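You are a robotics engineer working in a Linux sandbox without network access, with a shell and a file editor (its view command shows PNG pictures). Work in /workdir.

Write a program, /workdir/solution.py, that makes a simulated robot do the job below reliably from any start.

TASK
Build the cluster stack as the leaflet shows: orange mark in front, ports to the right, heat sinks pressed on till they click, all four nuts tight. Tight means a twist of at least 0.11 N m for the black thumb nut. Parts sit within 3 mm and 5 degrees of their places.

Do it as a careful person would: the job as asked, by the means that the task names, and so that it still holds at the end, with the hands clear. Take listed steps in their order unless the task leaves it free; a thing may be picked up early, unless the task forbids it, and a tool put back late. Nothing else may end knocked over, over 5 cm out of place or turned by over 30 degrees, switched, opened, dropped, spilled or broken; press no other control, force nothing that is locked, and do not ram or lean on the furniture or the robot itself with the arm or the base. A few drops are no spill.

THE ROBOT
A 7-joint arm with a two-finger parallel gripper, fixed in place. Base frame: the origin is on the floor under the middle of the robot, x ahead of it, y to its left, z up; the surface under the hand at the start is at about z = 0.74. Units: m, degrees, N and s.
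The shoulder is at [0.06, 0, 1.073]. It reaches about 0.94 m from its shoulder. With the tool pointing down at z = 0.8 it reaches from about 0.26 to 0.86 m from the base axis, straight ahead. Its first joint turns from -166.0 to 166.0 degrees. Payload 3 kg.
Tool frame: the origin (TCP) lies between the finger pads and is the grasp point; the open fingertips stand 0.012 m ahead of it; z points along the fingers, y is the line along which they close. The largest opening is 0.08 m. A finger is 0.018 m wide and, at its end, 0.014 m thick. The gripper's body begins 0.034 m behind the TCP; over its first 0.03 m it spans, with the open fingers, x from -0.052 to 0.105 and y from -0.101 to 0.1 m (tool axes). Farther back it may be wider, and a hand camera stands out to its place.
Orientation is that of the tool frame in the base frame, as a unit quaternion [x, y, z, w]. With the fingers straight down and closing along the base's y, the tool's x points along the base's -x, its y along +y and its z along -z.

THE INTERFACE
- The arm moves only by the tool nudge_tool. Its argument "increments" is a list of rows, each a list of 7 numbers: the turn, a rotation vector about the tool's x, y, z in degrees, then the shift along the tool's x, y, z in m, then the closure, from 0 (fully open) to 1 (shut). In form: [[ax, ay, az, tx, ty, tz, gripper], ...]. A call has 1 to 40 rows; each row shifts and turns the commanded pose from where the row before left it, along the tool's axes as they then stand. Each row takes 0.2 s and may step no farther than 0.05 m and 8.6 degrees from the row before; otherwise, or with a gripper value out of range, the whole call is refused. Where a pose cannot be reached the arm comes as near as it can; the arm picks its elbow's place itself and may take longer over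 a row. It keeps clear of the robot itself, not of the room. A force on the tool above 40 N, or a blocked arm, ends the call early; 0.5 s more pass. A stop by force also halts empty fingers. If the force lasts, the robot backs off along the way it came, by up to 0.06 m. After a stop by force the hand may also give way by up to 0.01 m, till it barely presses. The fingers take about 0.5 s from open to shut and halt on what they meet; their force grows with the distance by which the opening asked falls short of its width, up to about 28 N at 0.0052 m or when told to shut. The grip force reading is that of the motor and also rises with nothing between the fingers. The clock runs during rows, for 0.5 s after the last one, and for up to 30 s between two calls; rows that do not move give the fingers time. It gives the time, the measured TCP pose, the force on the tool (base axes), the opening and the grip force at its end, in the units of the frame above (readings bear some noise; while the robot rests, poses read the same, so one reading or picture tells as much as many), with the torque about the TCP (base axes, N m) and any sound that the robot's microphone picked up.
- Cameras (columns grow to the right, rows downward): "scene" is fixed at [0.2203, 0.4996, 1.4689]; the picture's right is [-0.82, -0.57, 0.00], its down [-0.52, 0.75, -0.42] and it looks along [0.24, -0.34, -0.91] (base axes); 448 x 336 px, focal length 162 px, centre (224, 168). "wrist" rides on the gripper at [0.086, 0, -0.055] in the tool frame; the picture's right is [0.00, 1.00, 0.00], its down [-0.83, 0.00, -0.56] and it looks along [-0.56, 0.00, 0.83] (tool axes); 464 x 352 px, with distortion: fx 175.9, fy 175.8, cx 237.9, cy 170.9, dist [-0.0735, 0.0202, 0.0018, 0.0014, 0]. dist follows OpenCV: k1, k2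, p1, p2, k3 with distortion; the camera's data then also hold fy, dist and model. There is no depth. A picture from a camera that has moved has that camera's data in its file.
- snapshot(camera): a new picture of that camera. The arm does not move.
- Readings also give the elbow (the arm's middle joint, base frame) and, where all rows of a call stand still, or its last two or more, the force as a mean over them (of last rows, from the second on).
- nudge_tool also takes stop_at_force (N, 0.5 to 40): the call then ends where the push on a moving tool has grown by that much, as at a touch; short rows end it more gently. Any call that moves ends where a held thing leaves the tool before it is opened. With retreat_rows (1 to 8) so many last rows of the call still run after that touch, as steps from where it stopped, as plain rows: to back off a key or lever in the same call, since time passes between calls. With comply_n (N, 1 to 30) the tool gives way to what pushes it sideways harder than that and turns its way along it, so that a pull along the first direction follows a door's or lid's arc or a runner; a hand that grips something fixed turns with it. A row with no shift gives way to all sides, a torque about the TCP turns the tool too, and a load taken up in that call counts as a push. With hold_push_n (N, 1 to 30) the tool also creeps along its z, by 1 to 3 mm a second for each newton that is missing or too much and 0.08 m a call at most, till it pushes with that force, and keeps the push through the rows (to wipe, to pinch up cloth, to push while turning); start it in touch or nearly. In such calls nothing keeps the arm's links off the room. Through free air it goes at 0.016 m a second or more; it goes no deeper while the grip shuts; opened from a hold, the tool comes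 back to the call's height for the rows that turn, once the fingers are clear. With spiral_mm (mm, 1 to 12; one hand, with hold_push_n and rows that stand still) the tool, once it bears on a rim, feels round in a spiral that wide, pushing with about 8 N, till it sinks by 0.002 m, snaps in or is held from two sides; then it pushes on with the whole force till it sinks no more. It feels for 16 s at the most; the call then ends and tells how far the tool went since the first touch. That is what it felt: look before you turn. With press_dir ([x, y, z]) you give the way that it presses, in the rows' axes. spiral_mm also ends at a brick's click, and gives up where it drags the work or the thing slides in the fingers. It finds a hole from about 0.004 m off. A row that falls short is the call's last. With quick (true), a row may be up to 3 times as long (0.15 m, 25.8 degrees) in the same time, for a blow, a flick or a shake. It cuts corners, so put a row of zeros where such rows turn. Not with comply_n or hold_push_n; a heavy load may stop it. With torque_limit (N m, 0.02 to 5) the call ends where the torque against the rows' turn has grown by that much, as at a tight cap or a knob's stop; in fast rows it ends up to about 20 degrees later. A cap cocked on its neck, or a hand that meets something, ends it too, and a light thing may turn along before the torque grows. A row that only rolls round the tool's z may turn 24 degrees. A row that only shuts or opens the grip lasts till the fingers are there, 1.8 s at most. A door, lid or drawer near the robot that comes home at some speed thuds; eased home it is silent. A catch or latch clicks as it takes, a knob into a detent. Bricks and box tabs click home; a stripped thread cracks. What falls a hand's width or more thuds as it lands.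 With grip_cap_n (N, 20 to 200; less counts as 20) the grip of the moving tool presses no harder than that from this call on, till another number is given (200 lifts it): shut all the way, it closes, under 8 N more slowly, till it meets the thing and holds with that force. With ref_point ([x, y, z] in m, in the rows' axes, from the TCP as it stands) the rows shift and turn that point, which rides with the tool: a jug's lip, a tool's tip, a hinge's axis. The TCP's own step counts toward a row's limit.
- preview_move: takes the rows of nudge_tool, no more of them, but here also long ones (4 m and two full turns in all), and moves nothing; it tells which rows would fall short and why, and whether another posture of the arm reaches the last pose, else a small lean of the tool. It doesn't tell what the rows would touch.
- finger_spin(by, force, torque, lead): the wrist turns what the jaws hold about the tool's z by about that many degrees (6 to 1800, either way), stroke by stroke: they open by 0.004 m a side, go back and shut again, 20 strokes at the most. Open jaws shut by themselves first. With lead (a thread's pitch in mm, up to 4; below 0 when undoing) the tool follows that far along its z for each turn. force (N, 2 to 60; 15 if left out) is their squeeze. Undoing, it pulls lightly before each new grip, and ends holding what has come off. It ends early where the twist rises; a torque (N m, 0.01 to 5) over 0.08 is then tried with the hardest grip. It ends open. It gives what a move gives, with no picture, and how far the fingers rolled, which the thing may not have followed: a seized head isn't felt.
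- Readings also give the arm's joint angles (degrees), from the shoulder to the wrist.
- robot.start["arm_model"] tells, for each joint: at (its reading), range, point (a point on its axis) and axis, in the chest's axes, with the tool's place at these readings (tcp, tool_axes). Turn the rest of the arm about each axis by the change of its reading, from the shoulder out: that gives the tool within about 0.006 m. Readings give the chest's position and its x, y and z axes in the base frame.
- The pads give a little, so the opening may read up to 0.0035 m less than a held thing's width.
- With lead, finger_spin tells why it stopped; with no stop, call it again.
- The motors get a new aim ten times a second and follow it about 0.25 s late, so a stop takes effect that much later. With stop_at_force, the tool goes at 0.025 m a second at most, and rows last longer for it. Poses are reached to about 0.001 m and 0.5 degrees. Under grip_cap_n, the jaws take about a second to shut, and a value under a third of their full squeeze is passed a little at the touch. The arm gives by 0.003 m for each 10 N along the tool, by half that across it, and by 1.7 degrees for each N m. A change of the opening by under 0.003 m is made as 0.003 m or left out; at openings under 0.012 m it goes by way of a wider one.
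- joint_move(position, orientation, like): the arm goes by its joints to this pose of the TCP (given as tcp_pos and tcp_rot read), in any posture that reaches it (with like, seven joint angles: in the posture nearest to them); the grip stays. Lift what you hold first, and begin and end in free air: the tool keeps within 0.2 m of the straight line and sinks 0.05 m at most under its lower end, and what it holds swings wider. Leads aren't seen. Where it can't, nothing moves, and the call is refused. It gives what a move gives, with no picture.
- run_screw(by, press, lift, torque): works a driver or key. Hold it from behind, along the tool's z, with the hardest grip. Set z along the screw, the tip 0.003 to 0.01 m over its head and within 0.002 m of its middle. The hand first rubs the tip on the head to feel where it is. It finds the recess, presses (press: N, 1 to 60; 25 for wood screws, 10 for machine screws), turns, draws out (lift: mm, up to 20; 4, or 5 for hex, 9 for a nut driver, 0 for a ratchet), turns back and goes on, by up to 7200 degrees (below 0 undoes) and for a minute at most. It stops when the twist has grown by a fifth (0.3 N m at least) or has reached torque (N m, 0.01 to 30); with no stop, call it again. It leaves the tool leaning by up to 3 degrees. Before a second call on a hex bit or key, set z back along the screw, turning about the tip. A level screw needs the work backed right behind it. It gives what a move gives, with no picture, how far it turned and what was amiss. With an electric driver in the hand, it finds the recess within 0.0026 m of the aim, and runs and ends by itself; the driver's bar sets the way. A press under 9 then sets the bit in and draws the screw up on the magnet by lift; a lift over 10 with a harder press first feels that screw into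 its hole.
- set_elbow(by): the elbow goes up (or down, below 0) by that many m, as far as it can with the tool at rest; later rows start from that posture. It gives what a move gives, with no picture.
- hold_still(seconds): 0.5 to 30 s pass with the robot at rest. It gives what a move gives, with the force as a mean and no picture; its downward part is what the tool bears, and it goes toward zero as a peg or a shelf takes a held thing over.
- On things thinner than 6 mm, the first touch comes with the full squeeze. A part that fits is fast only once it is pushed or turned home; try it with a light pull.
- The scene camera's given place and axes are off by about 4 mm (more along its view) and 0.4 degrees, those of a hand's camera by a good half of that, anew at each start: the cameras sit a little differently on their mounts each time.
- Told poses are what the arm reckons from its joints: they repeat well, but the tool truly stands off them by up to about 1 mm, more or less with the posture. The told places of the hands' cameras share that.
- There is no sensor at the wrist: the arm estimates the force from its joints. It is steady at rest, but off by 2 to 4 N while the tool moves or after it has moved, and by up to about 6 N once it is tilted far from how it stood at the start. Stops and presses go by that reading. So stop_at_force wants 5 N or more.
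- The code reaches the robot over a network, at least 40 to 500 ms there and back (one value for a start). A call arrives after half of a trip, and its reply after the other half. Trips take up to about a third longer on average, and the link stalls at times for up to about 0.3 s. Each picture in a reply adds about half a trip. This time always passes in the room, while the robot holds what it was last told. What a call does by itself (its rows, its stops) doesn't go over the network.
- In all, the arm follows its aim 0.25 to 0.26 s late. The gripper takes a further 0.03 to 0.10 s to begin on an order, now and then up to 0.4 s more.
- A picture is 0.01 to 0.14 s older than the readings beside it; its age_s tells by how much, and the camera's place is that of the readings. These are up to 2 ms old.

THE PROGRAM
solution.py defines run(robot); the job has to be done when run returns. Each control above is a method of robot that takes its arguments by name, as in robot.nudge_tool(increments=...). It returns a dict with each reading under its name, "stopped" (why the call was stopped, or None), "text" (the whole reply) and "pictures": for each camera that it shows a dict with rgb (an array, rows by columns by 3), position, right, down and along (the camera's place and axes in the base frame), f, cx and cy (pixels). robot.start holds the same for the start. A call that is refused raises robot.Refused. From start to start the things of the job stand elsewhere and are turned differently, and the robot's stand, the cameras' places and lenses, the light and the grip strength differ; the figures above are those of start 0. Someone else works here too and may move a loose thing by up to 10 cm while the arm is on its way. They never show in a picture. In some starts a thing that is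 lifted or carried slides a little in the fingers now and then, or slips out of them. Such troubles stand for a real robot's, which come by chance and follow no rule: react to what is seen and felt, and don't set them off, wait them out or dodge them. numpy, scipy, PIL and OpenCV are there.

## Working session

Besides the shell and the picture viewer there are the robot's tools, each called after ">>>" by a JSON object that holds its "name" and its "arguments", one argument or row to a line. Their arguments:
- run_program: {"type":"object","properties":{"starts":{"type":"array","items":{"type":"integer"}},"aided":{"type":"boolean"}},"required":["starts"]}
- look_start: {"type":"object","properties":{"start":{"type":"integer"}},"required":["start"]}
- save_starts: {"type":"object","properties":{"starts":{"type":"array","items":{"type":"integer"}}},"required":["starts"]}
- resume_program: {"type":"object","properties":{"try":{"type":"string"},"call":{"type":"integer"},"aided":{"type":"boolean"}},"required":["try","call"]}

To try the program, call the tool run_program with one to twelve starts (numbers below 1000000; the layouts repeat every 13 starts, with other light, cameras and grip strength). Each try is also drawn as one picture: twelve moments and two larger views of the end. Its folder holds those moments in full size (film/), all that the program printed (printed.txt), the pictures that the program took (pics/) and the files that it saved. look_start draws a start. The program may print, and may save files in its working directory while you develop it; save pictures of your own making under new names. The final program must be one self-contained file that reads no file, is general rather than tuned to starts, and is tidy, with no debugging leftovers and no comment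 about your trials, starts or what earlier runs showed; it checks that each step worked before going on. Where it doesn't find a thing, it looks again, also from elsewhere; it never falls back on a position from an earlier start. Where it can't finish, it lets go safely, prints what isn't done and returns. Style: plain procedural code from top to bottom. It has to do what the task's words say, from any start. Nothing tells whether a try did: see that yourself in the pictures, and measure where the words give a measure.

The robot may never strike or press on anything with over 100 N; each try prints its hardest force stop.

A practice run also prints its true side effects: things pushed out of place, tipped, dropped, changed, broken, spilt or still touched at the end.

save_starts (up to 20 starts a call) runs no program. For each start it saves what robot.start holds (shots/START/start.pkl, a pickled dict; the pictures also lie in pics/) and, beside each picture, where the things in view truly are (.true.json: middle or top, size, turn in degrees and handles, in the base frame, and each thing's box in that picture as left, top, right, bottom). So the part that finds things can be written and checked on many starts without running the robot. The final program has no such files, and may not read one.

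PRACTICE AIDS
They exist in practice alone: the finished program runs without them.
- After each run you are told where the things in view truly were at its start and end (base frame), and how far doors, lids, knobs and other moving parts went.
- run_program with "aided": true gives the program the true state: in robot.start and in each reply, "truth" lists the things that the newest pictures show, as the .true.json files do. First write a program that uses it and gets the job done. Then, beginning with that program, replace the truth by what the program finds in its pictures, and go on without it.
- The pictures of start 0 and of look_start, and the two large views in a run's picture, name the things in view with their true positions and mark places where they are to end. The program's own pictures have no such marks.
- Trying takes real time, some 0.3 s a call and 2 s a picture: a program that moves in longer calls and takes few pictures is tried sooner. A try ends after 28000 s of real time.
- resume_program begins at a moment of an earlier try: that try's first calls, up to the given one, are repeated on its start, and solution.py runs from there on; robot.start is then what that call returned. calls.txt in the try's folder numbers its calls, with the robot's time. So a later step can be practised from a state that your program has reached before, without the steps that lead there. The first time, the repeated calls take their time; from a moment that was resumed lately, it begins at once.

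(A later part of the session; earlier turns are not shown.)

```bash
cd /workdir; cat src/e_find.py src/e_stray.py
```

```text
# ---------------------------------------------------------------- finding things by their colours

def ramp(value, low, high):
    return np.clip((value - low) / (high - low), 0, 1)


def white_balance(views):
    """The white body of the hand fills the foot of each picture."""
    white = np.median(np.vstack([view["rgb"][-35:-5].reshape(-1, 3) for view in views]), 0)
    S["gain"] = np.float32(np.clip(white.mean() / white, 0.85, 1.18))


def colours(view):
    """For each pixel, how well it goes with each of the named colours; last, whether the hand leaves it free."""
    if "colours" not in view:
        rgb = view["rgb"] * S["gain"]
        light = rgb.mean(-1)
        brown = light[np.abs((rgb[..., 0] - rgb[..., 2]) / (3 * light + 30) - 0.145) < 0.05]
        rgb *= np.clip(88 / np.percentile(np.append(brown, np.full(2000, 88)), 35), 0.7, 1.4)
        (r, g, b), light = np.moveaxis(rgb, -1, 0), rgb.mean(-1)
        warm, leafy = (r - b) / (3 * light + 30), (g - (r + b) / 2) / (3 * light + 30)
        green, blue = ramp(leafy, 0.04, 0.11) * ramp(g - r, 0, 15), ramp(-warm, 0.07, 0.13) * ramp(b - g, 10, 25)
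        plain = ramp(warm, 0.09, 0.04) * (1 - green) * (1 - blue)
        white = plain * ramp(light, 115, 165)
        black = np.maximum(ramp(light, 60, 38) * ramp(r - b, 24, 12), plain * ramp(light, 85, 55))
        orange = ramp(warm, 0.18, 0.25) * ramp(r, 140, 190)
        round_about = cv2.medianBlur(np.uint8(np.clip(light, 1, 255)), 101)
        pale = ramp(warm, 0.06, 0.11) * ramp(warm, 0.33, 0.27) * ramp(light / round_about, 1.1, 1.35)
        wood = ramp(warm, 0.04, 0.08) * ramp(warm, 0.3, 0.24) * ramp(leafy, -0.05, -0.03) * ramp(light, 185, 160)
        free = np.ones(light.shape, np.float32)
        for T, boxes in in_the_way(view):
            for corners in boxes:
                cv2.fillConvexPoly(free, cv2.convexHull(np.int32(project(view, carry(T, skin([corners], 15))))), 0)
        free[[0, -1]] = free[:, [0, -1]] = 0
        view["colours"] = np.uint8(255 * np.dstack([plain, black, white, orange, green, blue, pale, wood, free])
                                   * free[..., None])
    return view["colours"]


def colours_at(view, points):
    return sample(colours(view), project(view, points)) / np.float32(255)


def worth(view, points):
    """A view counts for more where it is near and looks steeply down."""
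    way = eye(view)[:3, 3] - points
    return (100 * np.maximum(way[..., 2], 0) / np.sum(way * way, -1)) ** 2


def plan_view(views, middle, half, height, cell):
    """The colours on a level square as all views show them together, and the places of its cells."""
    steps = np.arange(-half, half + cell, cell)
    points = grid(middle[0] + steps, middle[1] + steps, [S["table"] + height])
    total = np.zeros((len(points), WOOD + 2), np.float32)
    for view, first in itertools.product(views, range(0, len(points), 20000)):
        some = points[first:first + 20000]
        ahead = (some - eye(view)[:3, 3]) @ eye(view)[:3, 2] > 20
        total[first:first + 20000] += colours_at(view, some) * (worth(view, some) * ahead)[:, None]
    total = total.reshape(len(steps), len(steps), -1)
    return total[..., :-1] / (total[..., -1:] + 1e-3), points.reshape(len(steps), len(steps), 3)


def scan(views, stencil, middle, half, height, cell, yaws, count):
    """The level poses at which a stencil matches the plan view best, each with its score."""
    stencil = stencil[stencil[:, 2] < 30]
    size = int(norm(stencil[:, :2]).max() / cell) + 1
    plan, points = plan_view(views, middle, half + size * cell, height, cell)
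    points = points[size:-size, size:-size]
    best, turned, found = np.zeros(points.shape[:2]), np.zeros(points.shape[:2]), []
    for yaw in yaws:
        cells, score = np.rint(carry(pose(yaw=yaw), stencil[:, :3])[:, :2] / cell).astype(int) + size, 0
        for colour in np.unique(stencil[:, 3]):
            kernel = np.zeros((2 * size + 1, 2 * size + 1), np.float32)
            np.add.at(kernel, tuple(cells[stencil[:, 3] == colour].T), stencil[stencil[:, 3] == colour, 4])
            score = score + cv2.filter2D(plan[..., int(colour)], -1, kernel)[size:-size, size:-size]
        turned[score > best], best = yaw, np.maximum(best, score)
    while len(found) < count and best.max() > 0.15:
        i, j = np.unravel_index(best.argmax(), best.shape)
        found.append((pose([*points[i, j, :2], S["table"]], turned[i, j]), best[i, j]))
        best[norm(points - points[i, j]) < 0.8 * size * cell] = 0
    return found


def fit_colours(views, kind, T, free, blockers=(), rounds=8, tries=120):
    """Searches round T for the pose that shows the stencil best. Returns it and a score of up to 1."""
    stencil, free = MODELS[kind]["stencil"], np.array(free, float)
    points, colour, weight = stencil[:, :3], stencil[:, 3].astype(int), stencil[:, 4]
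    seen = [worth(view, carry(T, points)) * in_sight(view, carry(T, points), blockers) for view in views]
    chosen = np.argsort([-share @ np.abs(weight) for share in seen])[:5]
    total = sum(seen[k] for k in chosen)
    weight = weight * (total > 0)
    weight /= np.maximum(0.7, np.where(weight > 0, weight[weight > 0].sum(), -weight[weight < 0].sum()))
    dice, mean, spread = np.random.default_rng(0), np.zeros(6), free
    for _ in range(rounds):
        steps = np.vstack([mean, mean + spread * dice.standard_normal((tries, 6))])
        turns = Rotation.from_rotvec(steps[:, 3:], degrees=True).as_matrix() @ T[:3, :3]
        moved = points @ turns.transpose(0, 2, 1) + (T[:3, 3] + steps[:, :3])[:, None]
        scores = sum(colours_at(views[k], moved)[:, np.arange(len(points)), colour]
                     @ (weight * seen[k] / (total + 1e-9)) for k in chosen)
        elite = steps[np.argsort(-scores)[:tries // 8]]
        mean, spread = elite.mean(0), 0.7 * elite.std(0) + 0.3 * spread
    return nudged(T, mean), float(scores.max())


BOARDS, FLAT, SMALL = ("green", "blue"), ("green", "blue", "cover"), ("sink", "nut", "spacer")
# For each kind: how many there are, the height and cell of its plan view, the turns to try, the least score.
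SOUGHT = {"leaflet": (1, 10, 5, range(0, 360, 4), 0.4), "tray": (1, 15, 5, range(0, 90, 5), 0.52),
          "base": (1, 12, 3, range(0, 360, 10), 0.4), "rest": (1, 6, 3, range(0, 180, 3), 0.35),
          "green": (1, 14, 3, range(0, 360, 20), 0.4), "blue": (1, 14, 3, range(0, 360, 20), 0.4),
          "cover": (1, 16, 3, range(0, 180, 10), 0.55), "sink": (2, SINK, 2, range(0, 90, 15), 0.4),
          "nut": (4, NUT, 2, [0], 0.4), "spacer": (8, SPACER, 2, [0], 0.4)}


def blockers_of(things, spare=0.0):
    return [(thing["pose"], MODELS[thing["kind"]]["boxes"] + [[-spare], [spare]]) for thing in things]


def best_views(views, at, count=4):
    return sorted(views, key=lambda view: -worth(view, at) * in_sight(view, [at])[0])[:count]


def fit_flat_part(views, kind, T, blockers):
    """Boards and the cover may lie aslant on other things. Returns the pose, colour score and edge support."""
    starts = [T @ pose((0, 0, 12), yaw) for yaw in range(0, 180 if kind == "cover" else 360, 45)]
    rough = sorted((fit_colours(views, kind, start, [8, 8, 8, 14, 14, 16], blockers, 6) for start in starts),
                   key=lambda fit: -fit[1])
    fits, near = [], best_views(views, T[:3, 3])
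    for T, _ in rough[:3]:
        T, score = fit_colours(views, kind, T, [3, 3, 4, 7, 7, 5], blockers, 10)
        T, support = fit_edges(near, MODELS[kind], T, [4, 4, 4, 6, 6, 4], blockers, (5, 4, 3, 2, 1.5))
        fits.append((T, score, support))
    return max(fits, key=lambda fit: fit[1] + fit[2])


def fit_small_part(views, kind, T, blockers, free=(2, 2, 0, 0, 0, 6)):
    """The pins of a heat sink look alike, so it is also tried turned and a pin aside."""
    if kind != "sink":
        return fit_edges(views, MODELS[kind], T, [3, 3, 0, 0, 0, 0], blockers, (3, 2, 1.5))
    T = max((fit_edges(views, MODELS[kind], T @ pose(yaw=yaw), free, blockers, (2, 1.5, 1.5))
             for yaw in (0, -12, 12, -25, 25, 45)), key=lambda fit: fit[1])[0]
    T = max((T @ pose(4.86 * step) for step in grid((-1, 0, 1), (-1, 0, 1), [0])),
            key=lambda T: fit_edges(views, MODELS[kind], T, free, blockers, [1.5])[1]
            + colour_score(views, kind, T, blockers))
    return fit_edges(views, MODELS[kind], T, free, blockers, (1.5, 1.5))


def colour_score(views, kind, T, blockers):
    return fit_colours(views, kind, T, np.zeros(6), blockers, 1, 8)[1]


def is_taken(at, others):
    """Whether this place lies behind the leaflet or inside one of the other things."""
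    for thing in others:
        local = carry(inv(thing["pose"]), [at])
        if thing["kind"] == "leaflet" and local[0, 1] > 0 and abs(local[0, 0]) < 215 + local[0, 1]:
            return True
        least = {"tray": -99, "base": 6}.get(thing["kind"], 3)
        if gap_to(MODELS[thing["kind"]]["boxes"], local) < least:
            return True
    return False


def wood_round(views, at, radius=32):
    points = ring(*at[:2], S["table"], radius, 24)[:, :3]
    total = sum(colours_at(view, points) * worth(view, points)[:, None] for view in views)
    return total[:, WOOD].sum() / (total[:, -1].sum() + 1e-6)


def detect(views, kind, middle, half, others):
    """The things of a kind that the views show within a square, the clearest first."""
    count, height, cell, yaws, least = SOUGHT[kind]
    found = []
    for T, _ in scan(views, MODELS[kind]["stencil"], middle, half, height, cell, yaws, 2 * count + 4):
        at = T[:3, 3] + 8 * UP
        if is_taken(at, [thing for thing in others + found if kind in SMALL or thing["kind"] == "leaflet"]):
            continue
        near = blockers_of([thing for thing in others if norm(thing["pose"][:3, 3] - at) < 260], 1.5)
        if kind in FLAT:
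            T, score, support = fit_flat_part(views, kind, T, near)
        else:
            T, score = fit_colours(views, kind, T, [cell, cell, 0, 0, 0, yaws[1] if yaws[-1] else 0], near)
            support = 0.0
        if score < least:
            continue
        if kind in SMALL:
            T, support = fit_small_part(best_views(views, at), kind, T, near)
            if support < 0.55 or score + 2 * support < 1.85 or wood_round(views, at) < 0.2:
                continue
            if is_taken(T[:3, 3] + 8 * UP, others + found):
                continue
        found.append({"kind": kind, "pose": T, "score": score + support, "failures": 0})
        if count == 1 and score > 0.75:
            break
    return sorted(found, key=lambda thing: -thing["score"])


# ---------------------------------------------------------------- finding parts that have fallen

def slab(length, width, height):
    return grid((-length / 2, length / 2), (-width / 2, width / 2), (0, height))


def roller(radius, height):
    return np.vstack([ring(0, 0, z, radius, 16)[:, :3] for z in (0, height)])


# The corners of each part's plain shape, and the colours that it has from any side.
SOLIDS = {"green": (slab(92, 58, PCB), [GREEN]), "blue": (slab(92, 58, PCB), [BLUE]),
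          "cover": (slab(92, 58, COVER), [ORANGE]), "sink": (slab(27, 27, SINK), [PLAIN]),
          "spacer": (roller(6, SPACER), [WHITE, PLAIN]), "nut": (roller(9, NUT), [BLACK, PLAIN])}
COMPASS = ring(0, 0, 0, 1, 16)[:, :2]


def outline_scores(view, corners, colour):
    """For each set of corners: how much more of the colour lies just inside their outline than just outside."""
    outermost = np.argmax(project(view, corners) @ COMPASS.T, 1)
    starts = np.take_along_axis(corners, outermost[..., None], 1)[:, :, None]
    ends = np.roll(starts, -1, 1)
    spots = project(view, starts + np.array([0.15, 0.38, 0.62, 0.85])[:, None] * (ends - starts))
    along = spots[:, :, 3:] - spots[:, :, :1]
    normal = unit(along)[..., ::-1] * (1, -1)
    inner = (spots + project(view, corners.mean(1))[:, None, None]) / 2
    pixels = np.stack([inner, spots - 1.3 * normal, spots + 1.3 * normal, spots + 3.5 * normal])
    seen = sample(np.ascontiguousarray(colours(view)[..., [*colour, -1]]), pixels) / 255
    weight = norm(along) * seen[..., -1].min(0)
    contrast = np.tensordot([0.3, 0.7, -0.6, -0.4], seen[..., :-1].mean(-1), 1)
    return np.sum(weight * contrast, (1, 2)) / np.maximum(weight.sum((1, 2)), 2.8 * norm(along).sum((1, 2)) + 1e-6)


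def fit_outline(views, kind, T, shift, turn, rounds, tries=64):
    """Searches round T, in all six ways, for the pose whose outline the views show best. Returns it and a score."""
    corners, colour = SOLIDS[kind]
    centre = pose(corners.mean(0))
    corners, T = corners - corners.mean(0), T @ centre
    dice, mean, spread = np.random.default_rng(0), np.zeros(6), np.repeat([shift, turn], 3).astype(float)
    for _ in range(rounds):
        steps = np.vstack([mean, mean + spread * dice.standard_normal((tries, 6))])
        turns = Rotation.from_rotvec(steps[:, 3:], degrees=True).as_matrix() @ T[:3, :3]
        moved = corners @ turns.transpose(0, 2, 1) + (T[:3, 3] + steps[:, :3])[:, None]
        sunk = np.maximum(S["table"] - moved[..., 2].min(1), 0)
        steps[:, 2], moved = steps[:, 2] + sunk, moved + sunk[:, None, None] * UP
        scores = np.mean([outline_scores(view, moved, colour) for view in views], 0)
        elite = steps[np.argsort(-scores)[:tries // 8]]
        mean, spread = elite.mean(0), 0.6 * elite.std(0) + 0.4 * spread
    return nudged(T, mean) @ inv(centre), float(scores.max())


def clear_views(views, at, blockers):
    """The nearest views that show a place unhidden."""
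    points = at + 5 * grid((-1, 1), (-1, 1), (0, 1))
    shown = [view for view in views if in_sight(view, points, blockers).mean() > 0.6]
    return sorted(shown, key=lambda view: -worth(view, at))[:4]


def turned_over(kind, T):
    centre = pose(SOLIDS[kind][0].mean(0))
    return T @ centre @ pose(turn=(180, 0, 0)) @ inv(centre)


def tell_sides(views, kind, T, blockers):
    """An outline leaves open which face is up; the edges on the upper face tell. Returns the pose and their support."""
    T = turned_over(kind, T) if T[2, 2] < 0 else T
    free = [2, 2, 2, 5, 5, 5 * (kind in FLAT or kind == "sink")]
    if kind == "sink":
        fits = [fit_small_part(views, kind, start, blockers, free) for start in (T, turned_over(kind, T))]
    else:
        starts = [T @ pose(yaw=yaw) for yaw in ((0, 180) if kind in BOARDS else [0])]
        fits = [fit_edges(views, MODELS[kind], start, free, blockers) for start in starts]
    fitted, support = max(fits, key=lambda fit: fit[1])
    if support > 0.66:
        return fitted, support
    if kind in BOARDS:
        plain = carry(T, grid((-36, -8, 36), (-8, 0, 8), [0]))
        back_up = np.mean([colours_at(view, plain)[:, SOLIDS[kind][1]].mean() for view in views]) > 0.55
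    else:
        back_up = kind == "sink" and (T[2, 2] > 0.7 and support < 0.45 or T[2, 2] < 0.7 and fits[1][1] > fits[0][1])
    return (turned_over(kind, T) if back_up else fitted if kind in BOARDS else T), support


def detect_strays(views, kind, middle, half, heights, others):
    """Parts of a kind within a square, however they lie and at any of these heights; the clearest first."""
    corners, colour = SOLIDS[kind]
    size = norm(corners - corners.mean(0)).max()
    stencil = np.vstack([paint(ring(0, 0, 0, size * share, 16), one, weight / len(colour)) for one in colour
                         for share, weight in ((0.15, 0.5), (0.35, 0.5), (1.2, -1))])
    spots = [(score, T[:3, 3] + height * UP) for height in heights
             for T, score in scan(views, stencil, middle, half, height, 4 if kind in FLAT else 2, [0], 20)]
    tips = [(0, 0, 0), *(55 * ring(0, 0, 0, 1, 4)[:, :3])] if kind in FLAT else [(0, 0, 0), (90, 0, 0)]
    turns = [pose(yaw=yaw) @ pose(turn=tip) for tip in tips for yaw in range(0, 180, 36)]
    blockers, tried, found = blockers_of(others), [], []
    for _, at in sorted(spots, key=lambda spot: -spot[0]):
        near = clear_views(views, at, blockers)
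        if len(tried) == (3 if kind in FLAT else 8) or len(near) < 2 or any(norm(at - old) < size for old in tried):
            continue
        if is_taken(at, [thing for thing in others if kind in SMALL or thing["kind"] == "leaflet"]):
            continue
        tried.append(at)
        starts = [pose(at) @ turn @ pose(-corners.mean(0)) for turn in turns]
        rough = sorted((fit_outline(near, kind, T, size / 5, 16, 5, 40) for T in starts), key=lambda fit: -fit[1])
        T, score = max((fit_outline(near, kind, T, size / 12, 8, 12) for T, _ in rough[:3]), key=lambda fit: fit[1])
        T, support = tell_sides(near, kind, T, blockers)
        found.append({"kind": kind, "pose": T, "score": score, "support": support, "failures": 0})
    return sorted(found, key=lambda thing: -thing["score"])
```

```bash
cd /workdir; cat src/f_plan.py src/g_map.py
```

```text
# ---------------------------------------------------------------- planning grasps

# Ways to grip a part: the point that comes between the pads, how far ahead of the TCP it may lie, the turns of the
# hand, the part's width there, and what that way costs.
PORTS = (37.5, 0, PCB + 9)
BOARD_GRIPS = [(PORTS, (7.5, 9, 11), (90, 270), 21, 0), (PORTS, (7.5, 9, 11), (0, 180), 30, 3),
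               *(((x, 0, 0.8), (7, 10), (0, 180), 58, 8) for x in (-35, -10, 15))]
GRIPS = {"green": BOARD_GRIPS, "blue": BOARD_GRIPS,
         "cover": [((x, 0, 2), (6.5, 9, 10.9), (0, 180), 58, abs(x) / 8) for x in (0, -14, 14, -28, 28)],
         "sink": [((0, 0, 12.3), (8.7,), (0, 90, 180, 270), 27, 0)],
         "spacer": [((0, 0, 17.5), (7.5,), range(0, 360, 10), 12, 0)],
         "nut": [((0, 0, 7), (8, 10.5, 12.5), range(0, 360, 10), 18, 0)]}
LOOKS_ALIKE = {"green": [0], "blue": [0], "cover": [0, 180], "sink": [0, 90, 180, 270],
               "spacer": range(0, 360, 10), "nut": range(0, 360, 10)}
LET_GO_ABOVE = {"green": 0, "blue": 0, "cover": 0, "sink": 0, "spacer": 5, "nut": 0}


def grasps_of(kind):
    """Each grasp has the tool's pose on the part and the part's pose in the hand once the fingers have shut."""
    rolls = (0, -7, 7, -13, 13) if kind in FLAT else [0]
    skews = (0, -12, 12, -22, 22) if kind == "cover" else [0]
    for point, leads, yaws, width, cost in GRIPS[kind]:
        for lead, yaw, pitch, roll, skew in itertools.product(leads, yaws, range(-56, 57, 8), rolls, skews):
            thin = width > 50
            lead -= thin * width / 2 * abs(np.sin(np.radians(roll)))
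            hand = pose(turn=(0, pitch, 0)) @ pose((0, 0, -lead))
            rolled = pose(turn=(roll, 0, 0)) @ hand
            spread = width / np.cos(np.radians(skew)) + 18 * abs(np.tan(np.radians(skew))) + 0.15 * abs(roll)
            yield {"tool": pose(point, yaw + skew) @ FINGERS_DOWN @ rolled,
                   "grip": inv(pose(point, yaw) @ FINGERS_DOWN @ (rolled if thin else hand)),
                   "width": width, "opening": min(spread + 9, 80), "pitch": pitch, "square": roll == skew == 0,
                   "cost": cost + abs(lead - leads[0]) / 4 + (abs(pitch) + 2 * abs(roll) + abs(skew)) / 8}


def wrist_cost(tool):
    return abs(tool_angles(tool)[0] - bearing(tool[:3, 3]) - 25) / 90 + max(0, 20 - reach_left(tool)) / 5


def approach_gap(tool, opening, points):
    return min(clearance(tool @ pose((0, 0, -back)), opening, points) for back in (0, 10, 20, 32))


def placement(kind, grip, width, seat):
    """The tool's pose that has the held part on its seat with the most room for the hand, or None."""
    points, best, most = hull_of(everything()), None, -99
    points = points[norm(points - S["base"]["pose"][:3, 3]) < 330]
    for yaw in LOOKS_ALIKE[kind]:
        tool = S["base"]["pose"] @ seat @ pose((0, 0, LET_GO_ABOVE[kind]), yaw) @ inv(grip)
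        if reach_left(tool) > 3:
            gap = clearance(tool, width + 6, points)
            if gap > 0.7 and 2 * min(gap, 5) - wrist_cost(tool) > most:
                best, most = tool, 2 * min(gap, 5) - wrist_cost(tool)
    return best


def plan_grasp(thing, seat):
    """The best clear grasp; if it can, one from which the part can go straight onto its seat."""
    kind, T = thing["kind"], thing["pose"]
    points = hull_of(everything(but=thing))
    points, own, options = points[norm(points - T[:3, 3]) < 330], hull_of([thing]), []
    for grasp in grasps_of(kind):
        tool = T @ grasp["tool"]
        if tilt_of(tool) < 58 and reach_left(tool) > 2 and over_table(tool, grasp["opening"]) > 0.8:
            options.append(dict(grasp, tool=tool, cost=grasp["cost"] + wrist_cost(tool) + tilt_of(tool) / 20))
    best, least, fits = None, 99, {}
    for grasp in sorted(options, key=lambda grasp: grasp["cost"]):
        if grasp["cost"] > least:
            break
        gap = approach_gap(grasp["tool"], grasp["opening"], points)
        if gap < 1.2 or clearance(grasp["tool"], grasp["opening"], own) < 1:
            continue
        grasp["direct"] = seat is not None and grasp["square"] and abs(grasp["pitch"]) <= (0 if kind == "nut" else 16)
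        if grasp["direct"]:
            key = grasp["pitch"] if kind in SMALL else grasp["grip"].tobytes()
            if key not in fits:
                fits[key] = placement(kind, grasp["grip"], grasp["width"], seat) is not None
            grasp["direct"] = fits[key]
        cost = grasp["cost"] + 2 * max(0, 5 - gap) + 7 * (not grasp["direct"])
        if cost < least:
            best, least = dict(grasp, gap=gap), cost
    return best


def on_desk(at, margin):
    """Whether a place lies among the things that were seen standing on the desk."""
    return cv2.pointPolygonTest(S["desk"], (float(at[0]), float(at[1])), True) > margin


def plan_set_down(avoid):
    """The tool's pose that lays the held part down as level as it can, on a free spot within easy reach."""
    held, here = S["held"], S["tool"][:3, 3]
    hull = MODELS[held["kind"]]["hull"]
    points, size = np.vstack([hull_of(everything()), avoid]), norm(hull[:, :2]).max()
    spots = grid(np.arange(-300, 900, 15), np.arange(-800, 800, 15), [S["table"]])
    spots = spots[[abs(norm(spot[:2] - SHOULDER[:2]) - 570) < 150 and on_desk(spot, 5) for spot in spots]]
    free = cKDTree(points[:, :2]).query(spots[:, :2])[0] - size
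    from_stack = norm(spots - S["base"]["pose"][:3, 3])
    cost = norm(spots - here) / 60 + np.maximum(0, 40 - free) / 3 + np.maximum(0, 200 - from_stack) / 12
    for spot in spots[free > 6][np.argsort(cost[free > 6])][:60]:
        options = []
        for yaw, share in itertools.product(range(0, 360, 20), (1, 0.75, 0.5, 0.25, 0)):
            tool = pose(spot, yaw) @ inv(held["grip"])
            heading, lean = tool_angles(tool)
            tool = tool_pose(tool[:3, 3], heading, share * lean)
            lowest = carry(tool @ held["grip"], hull)[:, 2].min() - S["table"]
            tool = shifted(tool, -min(lowest, over_table(tool, held["width"] + 9) - 1) * UP)
            part = tool @ held["grip"]
            if reach_left(tool) > 10 and tilt_of(part) < (35 if held["kind"] in FLAT else 14):
                options.append((part[2, 3] + wrist_cost(tool) + max(0, 60 - reach_left(tool)) / 20, tool))
        for _, tool in sorted(options, key=lambda option: option[0])[:8]:
            if approach_gap(tool, held["width"] + 9, points) > 8:
                return tool
    raise Mishap("there is no free spot on the desk")


# ---------------------------------------------------------------- keeping the map true

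def at_bearing(angle, radius, z):
    return np.array([SHOULDER[0] + radius * np.cos(np.radians(angle)), radius * np.sin(np.radians(angle)), z])


def middle_of(thing):
    hull = MODELS[thing["kind"]]["hull"]
    return carry(thing["pose"], [0, 0, hull[:, 2].max() / 2])


def calibrate(base):
    """Pictures of the base from all sides tell where it stands and how the camera sits on the hand."""
    S["base"], S["lens_shift"], views = base, np.eye(4), []
    target, points = base["pose"][:3, 3] + 30 * UP, hull_of(everything())
    for turn, tip in ((-80, 0), (0, 0), (0, -28), (0, 15), (80, -25), (80, 0), (160, 0)):
        yaw = bearing(target) + turn
        T = tool_pose((0, 0, 0), yaw, pose(yaw=yaw)[:3, 1] * -tip)
        poses = (shifted(T, target - carry(T @ S["mount"], [0, 0, distance])) for distance in (175, 190, 220))
        T = next((T for T in poses if reach_left(T) > 5 and room(T, points) > 14), None)
        if T is not None:
            go(T)
            views.append(look())
    T, _ = fit_edges(views, MODELS["base"], base["pose"], [5, 5, 5, 0, 0, 5], (), (10, 8, 6, 4, 3, 2, 2, 1.5), True)
    T[2, 3] -= np.clip(T[2, 3] - S["table"], -2, 2)
    T, support = fit_edges(views, MODELS["base"], T, [5, 5, 0, 0, 0, 5], (), (3, 2, 1.5, 1.5), True)
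    if len(views) < 4 or support < 0.75:
        S["base"], S["lens_shift"] = None, np.eye(4)
        return False
    base["pose"], S["table"] = T, T[2, 3]
    return True


def find_base():
    for angles in ((-35, 0, 35, 70), (55, 20, -15), (-70, -35, 0, 35, 70, 105)):
        views = []
        for angle in angles:
            go(tool_pose(at_bearing(angle, 460, 1040), angle))
            views.append(look())
        white_balance(views)
        S["loose"] = detect(views, "leaflet", (400, 0), 800, [])[:1]
        S["loose"] += detect(views, "tray", (400, 0), 800, S["loose"])[:1]
        for base in detect(views, "base", (300, 0), 750, S["loose"])[:2]:
            if calibrate(base):
                return
    raise Mishap("the base was not found")


def refresh(views, kinds, middle, half):
    """Brings the map up to date for some kinds of things within a square."""
    for kind in kinds:
        old = [thing for thing in S["loose"] if thing["kind"] == kind]
        S["loose"] = [thing for thing in S["loose"] if thing["kind"] != kind]
        left = SOUGHT[kind][0] - sum(thing["kind"] == kind for thing in [*stack_things(), S["held"] or S["base"]])
        others = everything()
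        new = detect(views, kind, middle, half, others)[:left + (kind in SMALL)] if left else []
        for thing in old:
            at = middle_of(thing)
            same = [other for other in new if norm(middle_of(other) - at) < (14 if kind in SMALL else 1e9)]
            for other in same:
                other["failures"] = thing["failures"]
            blockers = blockers_of(others, 1.5)
            in_view = sum(in_sight(view, [at + 12 * UP], blockers)[0] for view in views) >= min(2, len(views))
            gone = np.abs(at[:2] - middle[:2]).max() < half and in_view
            if not same and not (gone and colour_score(views, kind, thing["pose"], blockers) < 0.55):
                new.append(thing)
        S["loose"] += new


def survey(span):
    """Looks over the desk to either side of the base and maps what lies there."""
    middle, views = bearing(S["base"]["pose"][:3, 3]), []
    for radius, way in ((450, 1), (610, -1), (770, 1)):
        for aside in way * np.linspace(-span, span, round(span / 85) + 1):
            T = viewpoint(at_bearing(middle + np.degrees(aside / max(radius, 600)), radius, S["table"]), 30, 0, 190)
            if T is not None:
                go(T)
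                views.append(look())
    centre = at_bearing(middle, 640, S["table"])
    track_stack(best_views(views, S["base"]["pose"][:3, 3] + 12 * UP))
    mapped = [thing["kind"] for thing in S["loose"]]
    refresh(views, [*FLAT, *([] if "rest" in mapped else ["rest"]), *SMALL], centre, span + 150)
    if S["desk"] is None:
        sure = hull_of([thing for thing in everything() if thing["kind"] not in SMALL or thing["score"] > 1.6])
        S["desk"] = cv2.convexHull(np.float32(sure[sure[:, 2] < S["table"] + 30, :2]))


def fit_stack(views):
    base = S["base"]
    blockers = blockers_of([thing for thing in everything(but=base) if thing["kind"] not in ("leaflet", "tray")], 1)
    return fit_edges(views, MODELS["base"], base["pose"], [3, 3, 0.3, 0, 0, 3], blockers, (6, 4, 3, 2, 1.5))


def track_stack(views):
    """Measures the base again. Returns False if it is not where it was; then the map has the best new guess."""
    T, support = fit_stack(views)
    if support > 0.62:
        S["base"]["pose"] = T
        return True
    for guess in detect(views, "base", S["base"]["pose"][:3, 3], 160, [])[:1]:
        S["base"]["pose"] = guess["pose"]
    return False


def sight_stack():
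    for height in (95, 170, 95, 240, 95):
        views = look_round(S["base"]["pose"][:3, 3] + 25 * UP, 45, height)
        if track_stack(views) and height < 100:
            return views
    raise Mishap("the base is not to be seen")


def track_grip(views, free):
    """Measures how the held part lies in the hand; free is along the tool's axes. Returns how far it had moved."""
    held = S["held"]
    kind, grip = held["kind"], FINGERS_DOWN @ held["grip"]
    views = [make_view_in_hand(view) for view in views]
    T, support = fit_edges(views, MODELS[kind], grip, free)
    if support < 0.75:
        starts = [nudged(grip, np.array([x, 0, -z, 0, pitch, 0]))
                  for x, z, pitch in grid((0, -3, 3), (0, 3, 6), (0, -10, 10))]
        if kind in FLAT:
            starts = [*starts[::4], fit_colours(views[-1:], kind, grip, [5, 3, 5, 8, 10, 8], (), 12)[0]]
        loose = [2, 0.5, 2, 0, 6, 0] if kind in SMALL else [3, 3, 3, 6, 6, 6]
        other, better = max((fit_edges(views, MODELS[kind], start, loose) for start in starts), key=lambda fit: fit[1])
        if better > max(support + 0.15, 0.7):
            T, support = other, better
    held["support"] = support
    if support < 0.5:
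        return 0.0
    hull = MODELS[kind]["hull"]
    held["grip"] = inv(FINGERS_DOWN) @ T
    return norm(carry(T, hull) - carry(grip, hull)).max()


def make_view_in_hand(view):
    """The same picture as if the hand hung at the origin."""
    view = dict(view, told=FINGERS_DOWN @ inv(view["tool"]) @ view["told"], tool=FINGERS_DOWN, held=[])
    view.pop("colours", None)
    return view


def locate(thing):
    """Looks closely at a part and at what lies round it. Returns the part as it is now."""
    kind, at = thing["kind"], middle_of(thing)
    views = look_round(at, *((40, 90) if kind in FLAT else (14, 70)))
    if norm(at - S["base"]["pose"][:3, 3]) < 200:
        T, support = fit_stack(views)
        if support > 0.7:
            S["base"]["pose"] = T
    refresh(views, [kind] * (kind in FLAT) + list(SMALL), at, 110)
    near = [other for other in S["loose"] if other["kind"] == kind and norm(middle_of(other) - at) < 30]
    need(near, "it is not where it was")
    thing = min(near, key=lambda other: norm(middle_of(other) - at))
    free = [2, 2, 2, 3, 3, 3] if kind in FLAT else [2, 2, 0.7, 0, 0, 3 * (kind == "sink")]
    T, support = fit_edges(views, MODELS[kind], thing["pose"], free, blockers_of(everything(but=thing)), (3, 2, 1.5))
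    thing["failures"] += 1
    if support < 0.68 and thing["failures"] > 1:
        S["loose"] = [other for other in S["loose"] if other is not thing]
    need(support >= 0.68, "it does not show clearly")
    thing["pose"] = T
    return thing
```

```bash
cd /workdir; cat src/h_job.py; cat devrun.py
```

```text
# ---------------------------------------------------------------- picking up and laying down

SLIDES = {"green": [1, 1, 1, 2, 3, 2], "blue": [1, 1, 1, 2, 3, 2], "cover": [1, 1, 1, 2, 3, 2],
          "sink": [0.7, 0.5, 1.5, 0, 2, 1], "spacer": [0.4, 0.5, 2, 0, 1, 0], "nut": [0.4, 0.5, 2, 0, 1, 0]}


def hover(tool, opening, within):
    """Stands ready 30 mm short of a pose. Returns the picture from there."""
    ready = tool @ pose((0, 0, -30))
    set_fingers(opening)
    go(ready)
    return settle(ready, within, 4)


def close_in(tool):
    left = push(tool[:3, 2] * ((tool[:3, 3] - S["tool"][:3, 3]) @ tool[:3, 2]), 2.5)
    if left > 2.5:
        left = push(left * tool[:3, 2], 1.5, 9)
    need(left <= 2.5, "something is in the way of the fingers")


def withdraw(distance=30):
    move(S["aim"] @ pose((0, 0, -distance)), step=6)


def let_go():
    held, S["held"] = S["held"], None
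    set_fingers(min(80, held["width"] + 6.5))
    thing = {"kind": held["kind"], "pose": S["tool"] @ held["grip"], "failures": 0, "score": 2}
    withdraw()
    return thing


def take(thing, grasp):
    kind, tool = thing["kind"], grasp["tool"]
    view = hover(tool, grasp["opening"], 0.6)
    blockers = blockers_of(everything(but=thing))
    T, support = fit_edges([view], MODELS[kind], thing["pose"], [2, 2, 0, 0, 0, 2 * (kind in FLAT)], blockers)
    shows = in_sight(view, [middle_of(thing) + 12 * UP], blockers)[0]
    need(not shows or (support > 0.45 and norm(T[:3, 3] - thing["pose"][:3, 3]) < 2.5), "it has been moved")
    close_in(tool)
    look()
    off = (inv(S["tool"]) @ tool)[:3, 3]
    set_fingers(0)
    need(abs(S["opening"] + 1 - grasp["width"]) < 3, "the fingers did not close on it")
    S["loose"] = [other for other in S["loose"] if other is not thing]
    S["held"] = {"kind": kind, "grip": shifted(grasp["grip"], off * (1, 0, 1)), "width": grasp["width"]}
    need(move(shifted(S["aim"], 30 * UP), step=5), "it does not come up")
    track_grip([look()], SLIDES[kind])


def put_aside(avoid=np.zeros((0, 3))):
    tool = plan_set_down(avoid)
    go(shifted(tool, 25 * UP))
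    track_grip([look()], SLIDES[S["held"]["kind"]])
    push((tool[2, 3] - S["tool"][2, 3] - 1) * UP, 2)
    thing = let_go()
    thing["pose"] = pose([*thing["pose"][:2, 3], S["table"]], yaw_of(thing["pose"]))
    S["loose"].append(thing)


def fetch(kind, seat):
    """Picks up a part of this kind. One that can't go onto its seat from that grasp is laid down nearer first."""
    for _ in range(4):
        things = [thing for thing in S["loose"] if thing["kind"] == kind]
        for span in (330, 520):
            if not things:
                survey(span)
                things = [thing for thing in S["loose"] if thing["kind"] == kind]
        need(things, "none is to be seen")
        thing = locate(min(things, key=lambda thing: 300 * thing["failures"] - 400 * min(thing["score"], 1.6)
                           + norm(middle_of(thing) - S["base"]["pose"][:3, 3]) + norm(middle_of(thing) - SHOULDER)))
        grasp = plan_grasp(thing, seat)
        need(grasp, "the hand can't get at it")
        take(thing, grasp)
        if grasp["direct"]:
            return
        put_aside(hull_of([thing]))
    raise Mishap("no grasp leads to its seat")


def make_room(steps):
    """Parts that the growing stack would shut in are laid aside while the hand still gets at them."""
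    built = S["stack"]
    for thing in list(S["loose"]):
        if thing["kind"] in GRIPS and norm(middle_of(thing) - S["base"]["pose"][:3, 3]) < 170:
            S["stack"] = steps[:max(k for k, (kind, _) in enumerate(steps) if kind == thing["kind"])]
            grasp = plan_grasp(thing, None)
            S["stack"] = built
            if (grasp is None or grasp["gap"] < 3.5) and plan_grasp(thing, None):
                thing = locate(thing)
                grasp = plan_grasp(thing, None)
                need(grasp, "the hand can't get at it")
                take(thing, grasp)
                put_aside(hull_of([thing]))
                return make_room(steps)


# ---------------------------------------------------------------- mounting the parts

def lower_onto(seat):
    """Takes the held part down its rods to the seat; a nut or a heat sink as far as it goes by itself."""
    held = S["held"]
    kind = held["kind"]
    entry = 12 if kind == "sink" else ROD_TIP + 4 - seat[2, 3] - LET_GO_ABOVE[kind]
    short = {"nut": 5.5, "sink": 4}.get(kind, 2)
    asides = [(0, 0, 0), (0, 0, 0), *ring(0, 0, 0, 1.2, 5)[[0, 2, 4, 1, 3], :3]]
    misses, measured = 0, False
    for _ in range(14):
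        if not measured:
            track_grip(sight_stack(), SLIDES[kind])
        final = placement(kind, held["grip"], held["width"], seat)
        need(final is not None, "it lies badly in the hand")
        above = shifted(final, entry * UP + asides[misses])
        if norm(above[:3, 3] - S["tool"][:3, 3]) > 8 or norm(turn_of(inv(above) @ S["tool"])) > 3:
            go(shifted(above, 10 * UP))
        need(move(above, step=5), "the arm was stopped")
        view = settle(above, 0.3)
        T, support = fit_stack([view])
        measured = support > 0.45 and norm(T[:2, 3] - S["base"]["pose"][:2, 3]) < 1.5
        if not measured or track_grip([view], SLIDES[kind]) > 1.2:
            continue
        left = push((final[2, 3] - S["tool"][2, 3]) * UP, 1.5)
        for force in (9, 12):
            if short < left < entry - 8:
                left = push(-left * UP, 1, force)
        if left <= short:
            return
        need(left > entry - 8 or kind != "spacer" or left > 30, "its seat is taken")
        if kind in ("spacer", "nut") and left > entry - 8:
            feel_grip()
        move(shifted(S["aim"], (above[2, 3] + 6 - S["tool"][2, 3]) * UP), step=4)
        misses += 1
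        measured = misses not in (1, 4)
        need(misses < len(asides), "it does not go on")
    raise Mishap("it does not stay still")


def feel_grip():
    """A part that stands on a rod's tip tells how deep it hangs in the fingers."""
    held, view = S["held"], look()
    error = S["base"]["pose"][2, 3] + ROD_TIP - 0.7 - (S["tool"] @ held["grip"])[2, 3]
    if 0.8 < abs(error) < 6:
        held["grip"] = inv(S["tool"]) @ shifted(S["tool"] @ held["grip"], error * UP)
        track_grip([view], [3, 0.5, 0.2, 0, 2, 0])


def press(most):
    """Presses harder step by step till it clicks, and eases off again."""
    start = S["aim"]
    for _ in range(24):
        if "snap" in S["heard"] or S["reply"]["ft_force"][2] > most:
            break
        if not follow([shifted(S["aim"], -1.3 * UP)], rest=2):
            break
    move(shifted(start, -1.5 * UP), step=3)
    return "snap" in S["heard"]


def press_on_top(at, most):
    """Presses a place on the stack with the shut fingertips."""
    points = hull_of(everything())
    tools = [tool_pose(at + 12 * UP, yaw_of(S["base"]["pose"]) + yaw) for yaw in range(0, 360, 30)]
    tool = max(tools, key=lambda T: min(clearance(shifted(T, 3 * UP), 0, points), 3) - wrist_cost(T))
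    hover(tool, 0, 0.6)
    push(-34 * UP, 1.5)
    clicked = press(most)
    withdraw()
    return clicked


def measure_seated(kind, seat):
    """Where the part last put on is, as seen from its seat; None if it does not show there."""
    S["stack"] = S["stack"] + [(kind, seat)]
    try:
        views = sight_stack()
    finally:
        S["stack"] = S["stack"][:-1]
    place, blockers = S["base"]["pose"] @ seat, blockers_of(everything())
    free = [2, 2, 3, *([3, 3, 3] if kind in FLAT else [0, 0, 4 * (kind == "sink")])]
    fits = [fit_edges(views, MODELS[kind], shifted(place, rise * UP), free, blockers) for rise in (0, 4, 9)]
    T, support = max(fits, key=lambda fit: fit[1])
    S["support"] = support
    return inv(place) @ T if support > 0.5 else None


def mount_sink(seat):
    S["heard"] = ""
    lower_onto(seat)
    clicked = press(26)
    thing = let_go()
    off = measure_seated("sink", seat)
    if off is not None:
        thing["pose"] = S["base"]["pose"] @ seat @ off
    if not clicked:
        S["loose"].append(thing)
        if off is not None and norm(off[:2, 3]) < 1.5 and press_on_top(carry(thing["pose"], SINK * UP), 33):
            S["loose"].pop()
            return
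    need(clicked, "it did not click")


def mount_on_rods(kind, seat):
    lower_onto(seat)
    let_go()
    off = measure_seated(kind, seat)
    if kind in FLAT and off is not None and (off[2, 3] > 1.5 or tilt_of(off) > 2):
        press_on_top(carry(S["base"]["pose"] @ seat @ off, CHIP if kind != "cover" else COVER * UP), 10)
        off = measure_seated(kind, seat)
    need(off is not None and norm(off[:3, 3]) < 2.5, "it is not on its seat")


def spin():
    """Runs the nut between the fingers down. Returns whether it came up tight."""
    for _ in range(3):
        reply = note(S["robot"].finger_spin(by=1800, lead=0.7, torque=0.15, force=15))
        S["aim"], S["closure"] = S["tool"], 1 - S["opening"] / 80
        if reply["stopped"]:
            break
    withdraw()
    turn = -45 - S["reply"]["joint angles"][6]
    follow([S["aim"] @ pose(yaw=turn * share) for share in np.linspace(0, 1, int(abs(turn) / 15) + 2)])
    return "twist" in str(reply["stopped"])


def mount_nut(seat):
    lower_onto(seat)
    S["held"] = None
    spin()
    need(measure_seated("nut", seat) is not None, "it is not on its rod")


def tighten(seat):
    """Turns a nut with the hardest grip till the twist shows that it is tight."""
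    for _ in range(4):
        off = measure_seated("nut", seat)
        need(off is not None, "a nut is missing")
        at = carry(S["base"]["pose"] @ seat, (off[2, 3] + 15) * UP)
        tool = tool_pose(at, bearing(at) + 50)
        hover(tool, 27, 0.35)
        close_in(tool)
        follow([S["aim"] @ pose(yaw=2 * k) for k in range(1, 4)])
        set_fingers(0)
        need(abs(S["opening"] - 17) < 3, "the fingers did not close on the nut")
        tight = not follow([S["aim"] @ pose(yaw=1.5 * k) for k in range(1, 41)], torque_limit=0.16)
        if tight and off[2, 3] < 1:
            set_fingers(27)
            withdraw()
            return
        spin()
    raise Mishap("a nut does not come up tight")


def turn_to_front():
    """Takes the stack by its cover and turns it on the desk till the orange mark faces the robot."""
    for _ in range(5):
        sight_stack()
        B, points = S["base"]["pose"], hull_of(S["loose"])
        low = cKDTree(points[points[:, 2] < B[2, 3] + ROD_TIP, :2])
        places = sorted(grid(range(-70, 71, 5), range(-70, 71, 5), [0]), key=norm)
        slide = next((way for way in places if low.query((B[:3, 3] + way)[:2])[0] > 85), None)
        need(slide is not None, "there is no room to turn the stack")
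        turn = wrap(bearing(B[:3, 3] + slide) - 90 - yaw_of(B))
        if abs(turn) < 3:
            return
        tools = [B @ pose((0, 0, STANDOFF + 2 * (PCB + SPACER) + 8), yaw) @ FINGERS_DOWN for yaw in (0, 180)]
        tool = min((T for T in tools if reach_left(T) > 3),
                   key=lambda T: abs(tool_angles(T)[0] - bearing(T[:3, 3]) + turn - 45))
        heading = tool_angles(tool)[0] - bearing(tool[:3, 3])
        turn = np.clip(heading + turn, -90, 180) - heading
        hover(tool, 68, 0.6)
        close_in(tool)
        set_fingers(0)
        need(abs(S["opening"] - 57.3) < 3, "the fingers did not close on the cover")
        grip, slid = inv(S["tool"]) @ B, shifted(S["aim"], slide)
        follow(line(S["aim"], slid, 4) + line(slid, nudged(slid, np.array([0, 0, 0, 0, 0, turn])), 4, 4))
        set_fingers(68)
        S["base"]["pose"] = pose([*(S["tool"] @ grip)[:2, 3], B[2, 3]], yaw_of(S["tool"] @ grip))
        withdraw()
    raise Mishap("the stack does not turn")


def install(kind, seat):
    if not S["held"]:
        fetch(kind, seat)
    if kind == "sink":
        mount_sink(seat)
    elif kind == "nut":
        mount_nut(seat)
    else:
        mount_on_rods(kind, seat)
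    S["stack"] = S["stack"] + [(kind, seat)]


def recover():
    """After a mishap: gets the hand empty and clear, and looks where a lost part has gone."""
    if not S["held"] and S["closure"] == 1:
        set_fingers(min(80, max(S["opening"], 12) + 7))
    withdraw()
    if S["held"]:
        move(shifted(S["aim"], 30 * UP), step=6)
        put_aside()
    if S["lost"] is not None:
        at, S["lost"] = np.array([*S["lost"][:2], S["table"]]), None
        refresh(look_round(at, 50, 150), FLAT + SMALL, at, 160)


def keep_trying(name, tries, step, *arguments):
    """Does a step, and after a mishap does it again. Returns whether it worked."""
    for attempt in range(tries + 1):
        try:
            if attempt:
                recover()
            if attempt < tries:
                step(*arguments)
                return True
        except (Mishap, S["robot"].Refused) as mishap:
            print(f"{name}: {mishap}")
    return False


def leaflet_steps():
    steps, z = [], STANDOFF
    for board in ("green", "blue"):
        steps += [(board, pose((0, 0, z))), ("sink", pose((*CHIP[:2], z + 2)))]
        steps += [("spacer", pose((x, y, z + PCB))) for x, y in RODS]
        z += PCB + SPACER
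    return steps + [("cover", pose((0, 0, z)))] + [("nut", pose((x, y, z + COVER))) for x, y in RODS[[0, 2, 1, 3]]]


def build():
    """Returns what is left undone."""
    steps = leaflet_steps()
    if not (keep_trying("base", 2, find_base) and keep_trying("survey", 3, survey, 330)):
        return ["the whole stack"]
    for number, (kind, seat) in enumerate(steps):
        if number < 3:
            keep_trying("making room", 3, make_room, steps)
        if not keep_trying(kind, 10, install, kind, seat):
            return [kind for kind, _ in steps[number:]]
    undone = [] if keep_trying("turning", 3, turn_to_front) else ["orange mark in front"]
    return undone + ["tight nut" for _, seat in steps[-4:] if not keep_trying("tightening", 3, tighten, seat)]


def run(robot):
    S.update(robot=robot, closure=0.0, heard="", mounts=[], lens_shift=np.eye(4), table=740.0, desk=None,
             base=None, stack=[], loose=[], held=None, lost=None)
    note(robot.start)
    S["aim"] = S["tool"]
    look()
    undone = build()
    if S["held"]:
        keep_trying("letting go", 2, put_aside)
    move(shifted(S["aim"], max(0, S["table"] + 220 - S["aim"][2, 3]) * UP))
    print("Not done: " + ", ".join(undone) if undone else "The stack is built and its nuts are tight.")


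# ---- dev logging (not part of the final program)
import pickle,time,traceback,resource
np.set_printoptions(precision=1,suppress=True,linewidth=200)
LOG=[]; DEV={'tag':[],'calls':0,'t0':time.time(),'log':open('log.txt','w'),'views':open('views.pk2','wb')}
def dlog(*a): print('%4d %4.0f'%(DEV['calls'],S['reply']['t']),'  '*len(DEV['tag']),*a,file=DEV['log'],flush=True)
class Spy:
    def __init__(s,r): s.r=r; s.start=r.start; s.Refused=r.Refused
    def __getattr__(s,k):
        f=getattr(s.r,k)
        def g(**kw):
            DEV['calls']+=1; r=f(**kw)
            if k=='snapshot': DEV['truth']=r.get('truth')
            elif r.get('stopped') or 'heard' in r or ('out of reach' in r['text'] and k!='set_elbow') or k=='finger_spin' or 'torque_limit' in kw:
                dlog('!',k,str(r.get('stopped'))[:70],r.get('heard',''),'REACH' if 'out of reach' in r['text'] else '','F',r['ft_force'],'w',r['width'],'at',np.array(r['tcp_pos'])*1000,r.get('fingers rolled',''),'q7',r['joint angles'][6],'Tz',S['reply']['ft_torque'][2],r['ft_torque'][2])
            return r
        return g
_look=look
def look():
    v=_look()
    LOG.append(0); pickle.dump(dict({k:x for k,x in v.items() if k!='colours'},rgb=cv2.imencode('.jpg',np.uint8(v['rgb']),[cv2.IMWRITE_JPEG_QUALITY,98,cv2.IMWRITE_JPEG_SAMPLING_FACTOR,cv2.IMWRITE_JPEG_SAMPLING_FACTOR_444])[1],tag='/'.join(DEV['tag']),call=DEV['calls'],lens=S['lens_shift'],truth=DEV.get('truth'),state=state()),DEV['views'])
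    v['n']=len(LOG)-1
    return v
def state(): return pickle.dumps({k:S.get(k) for k in('lens_shift','mount','table','desk','base','stack','loose','held','lost','gain','closure','aim')})
def sT(T): return 'None' if T is None else '%s y%.1f t%.1f'%(T[:3,3],yaw_of(T),tilt_of(T))
def show(x):
    if isinstance(x,np.ndarray) and x.shape==(4,4): return sT(x)
    if isinstance(x,dict) and 'pose' in x: return '%s %s s%.2f'%(x['kind'],sT(x['pose']),x.get('score',0))
    if isinstance(x,dict) and 'grip' in x: return 'grasp w%d p%d tilt%.0f gap%.1f reach%.0f %s'%(x['width'],x['pitch'],tilt_of(x['tool']),x['gap'],reach_left(x['tool']),'direct' if x['direct'] else 'ASIDE')
    if isinstance(x,tuple): return ' '.join(map(show,x))
    if isinstance(x,(float,np.floating)): return '%.2f'%x
    if isinstance(x,list): return '[%d]'%len(x)
    return str(x)
def spy(name,before=None,after=None):
    f=globals()[name]
    def g(*a,**k):
        if before: dlog(name,'v%d'%len(LOG),before(*a))
        DEV['tag'].append(name)
        try: r=f(*a,**k)
        except Mishap as e:
            if not getattr(e,'said',0): dlog('MISHAP',e,'v%d'%len(LOG)); e.said=1
            raise
        finally: DEV['tag'].pop()
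        if after: dlog(name,'->',after(r,*a))
        return r
    globals()[name]=g
R=lambda r,*a:show(r)
def mapline(*a): return ' '.join('%s(%.0f,%.0f|%.1f)'%(t['kind'][:3],*t['pose'][:2,3],t['score']) for t in S['loose'])
spy('calibrate',None,lambda r,b:'%s %s lens %s %s'%(r,show(b),S['lens_shift'][:3,3],turn_of(S['lens_shift'])))
spy('survey',show,mapline); spy('locate',None,R); spy('plan_grasp',None,R); spy('take'); spy('put_aside',lambda *a:'')
spy('install',lambda k,s:'%s %s real %.0f'%(k,s[:3,3],time.time()-DEV['t0'])); spy('fit_stack',None,lambda r,v:'v%d n%d %s %.2f'%(v[-1]['n'],len(v),sT(inv(S['base']['pose'])@r[0]),r[1]))
spy('track_grip',None,lambda r,v,f:'v%d moved %.2f sup %.2f %s pitch %.1f'%(v[-1]['n'],r,S['held']['support'],S['held']['grip'][:3,3],np.degrees(np.arcsin(S['held']['grip'][0,2]))))
spy('lower_onto'); spy('measure_seated',None,lambda r,*a:'%s %.2f'%(sT(r),S['support'])); spy('press',None,lambda r,m:'%s'%r); spy('press_on_top',lambda *a:''); spy('spin',None,R); spy('tighten',show); spy('turn_to_front',lambda:'')
spy('recover',lambda:'',mapline); spy('feel_grip',lambda:''); spy('make_room')
_run=run
def run(robot):
    try: _run(Spy(robot))
    except Exception: DEV['log'].write(traceback.format_exc()); print(traceback.format_exc()[-600:])
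    finally:
        DEV['views'].close(); dlog('end real %.0f cpu %.0f mem %d'%(time.time()-DEV['t0'],time.process_time(),resource.getrusage(0).ru_maxrss/1e3))
```

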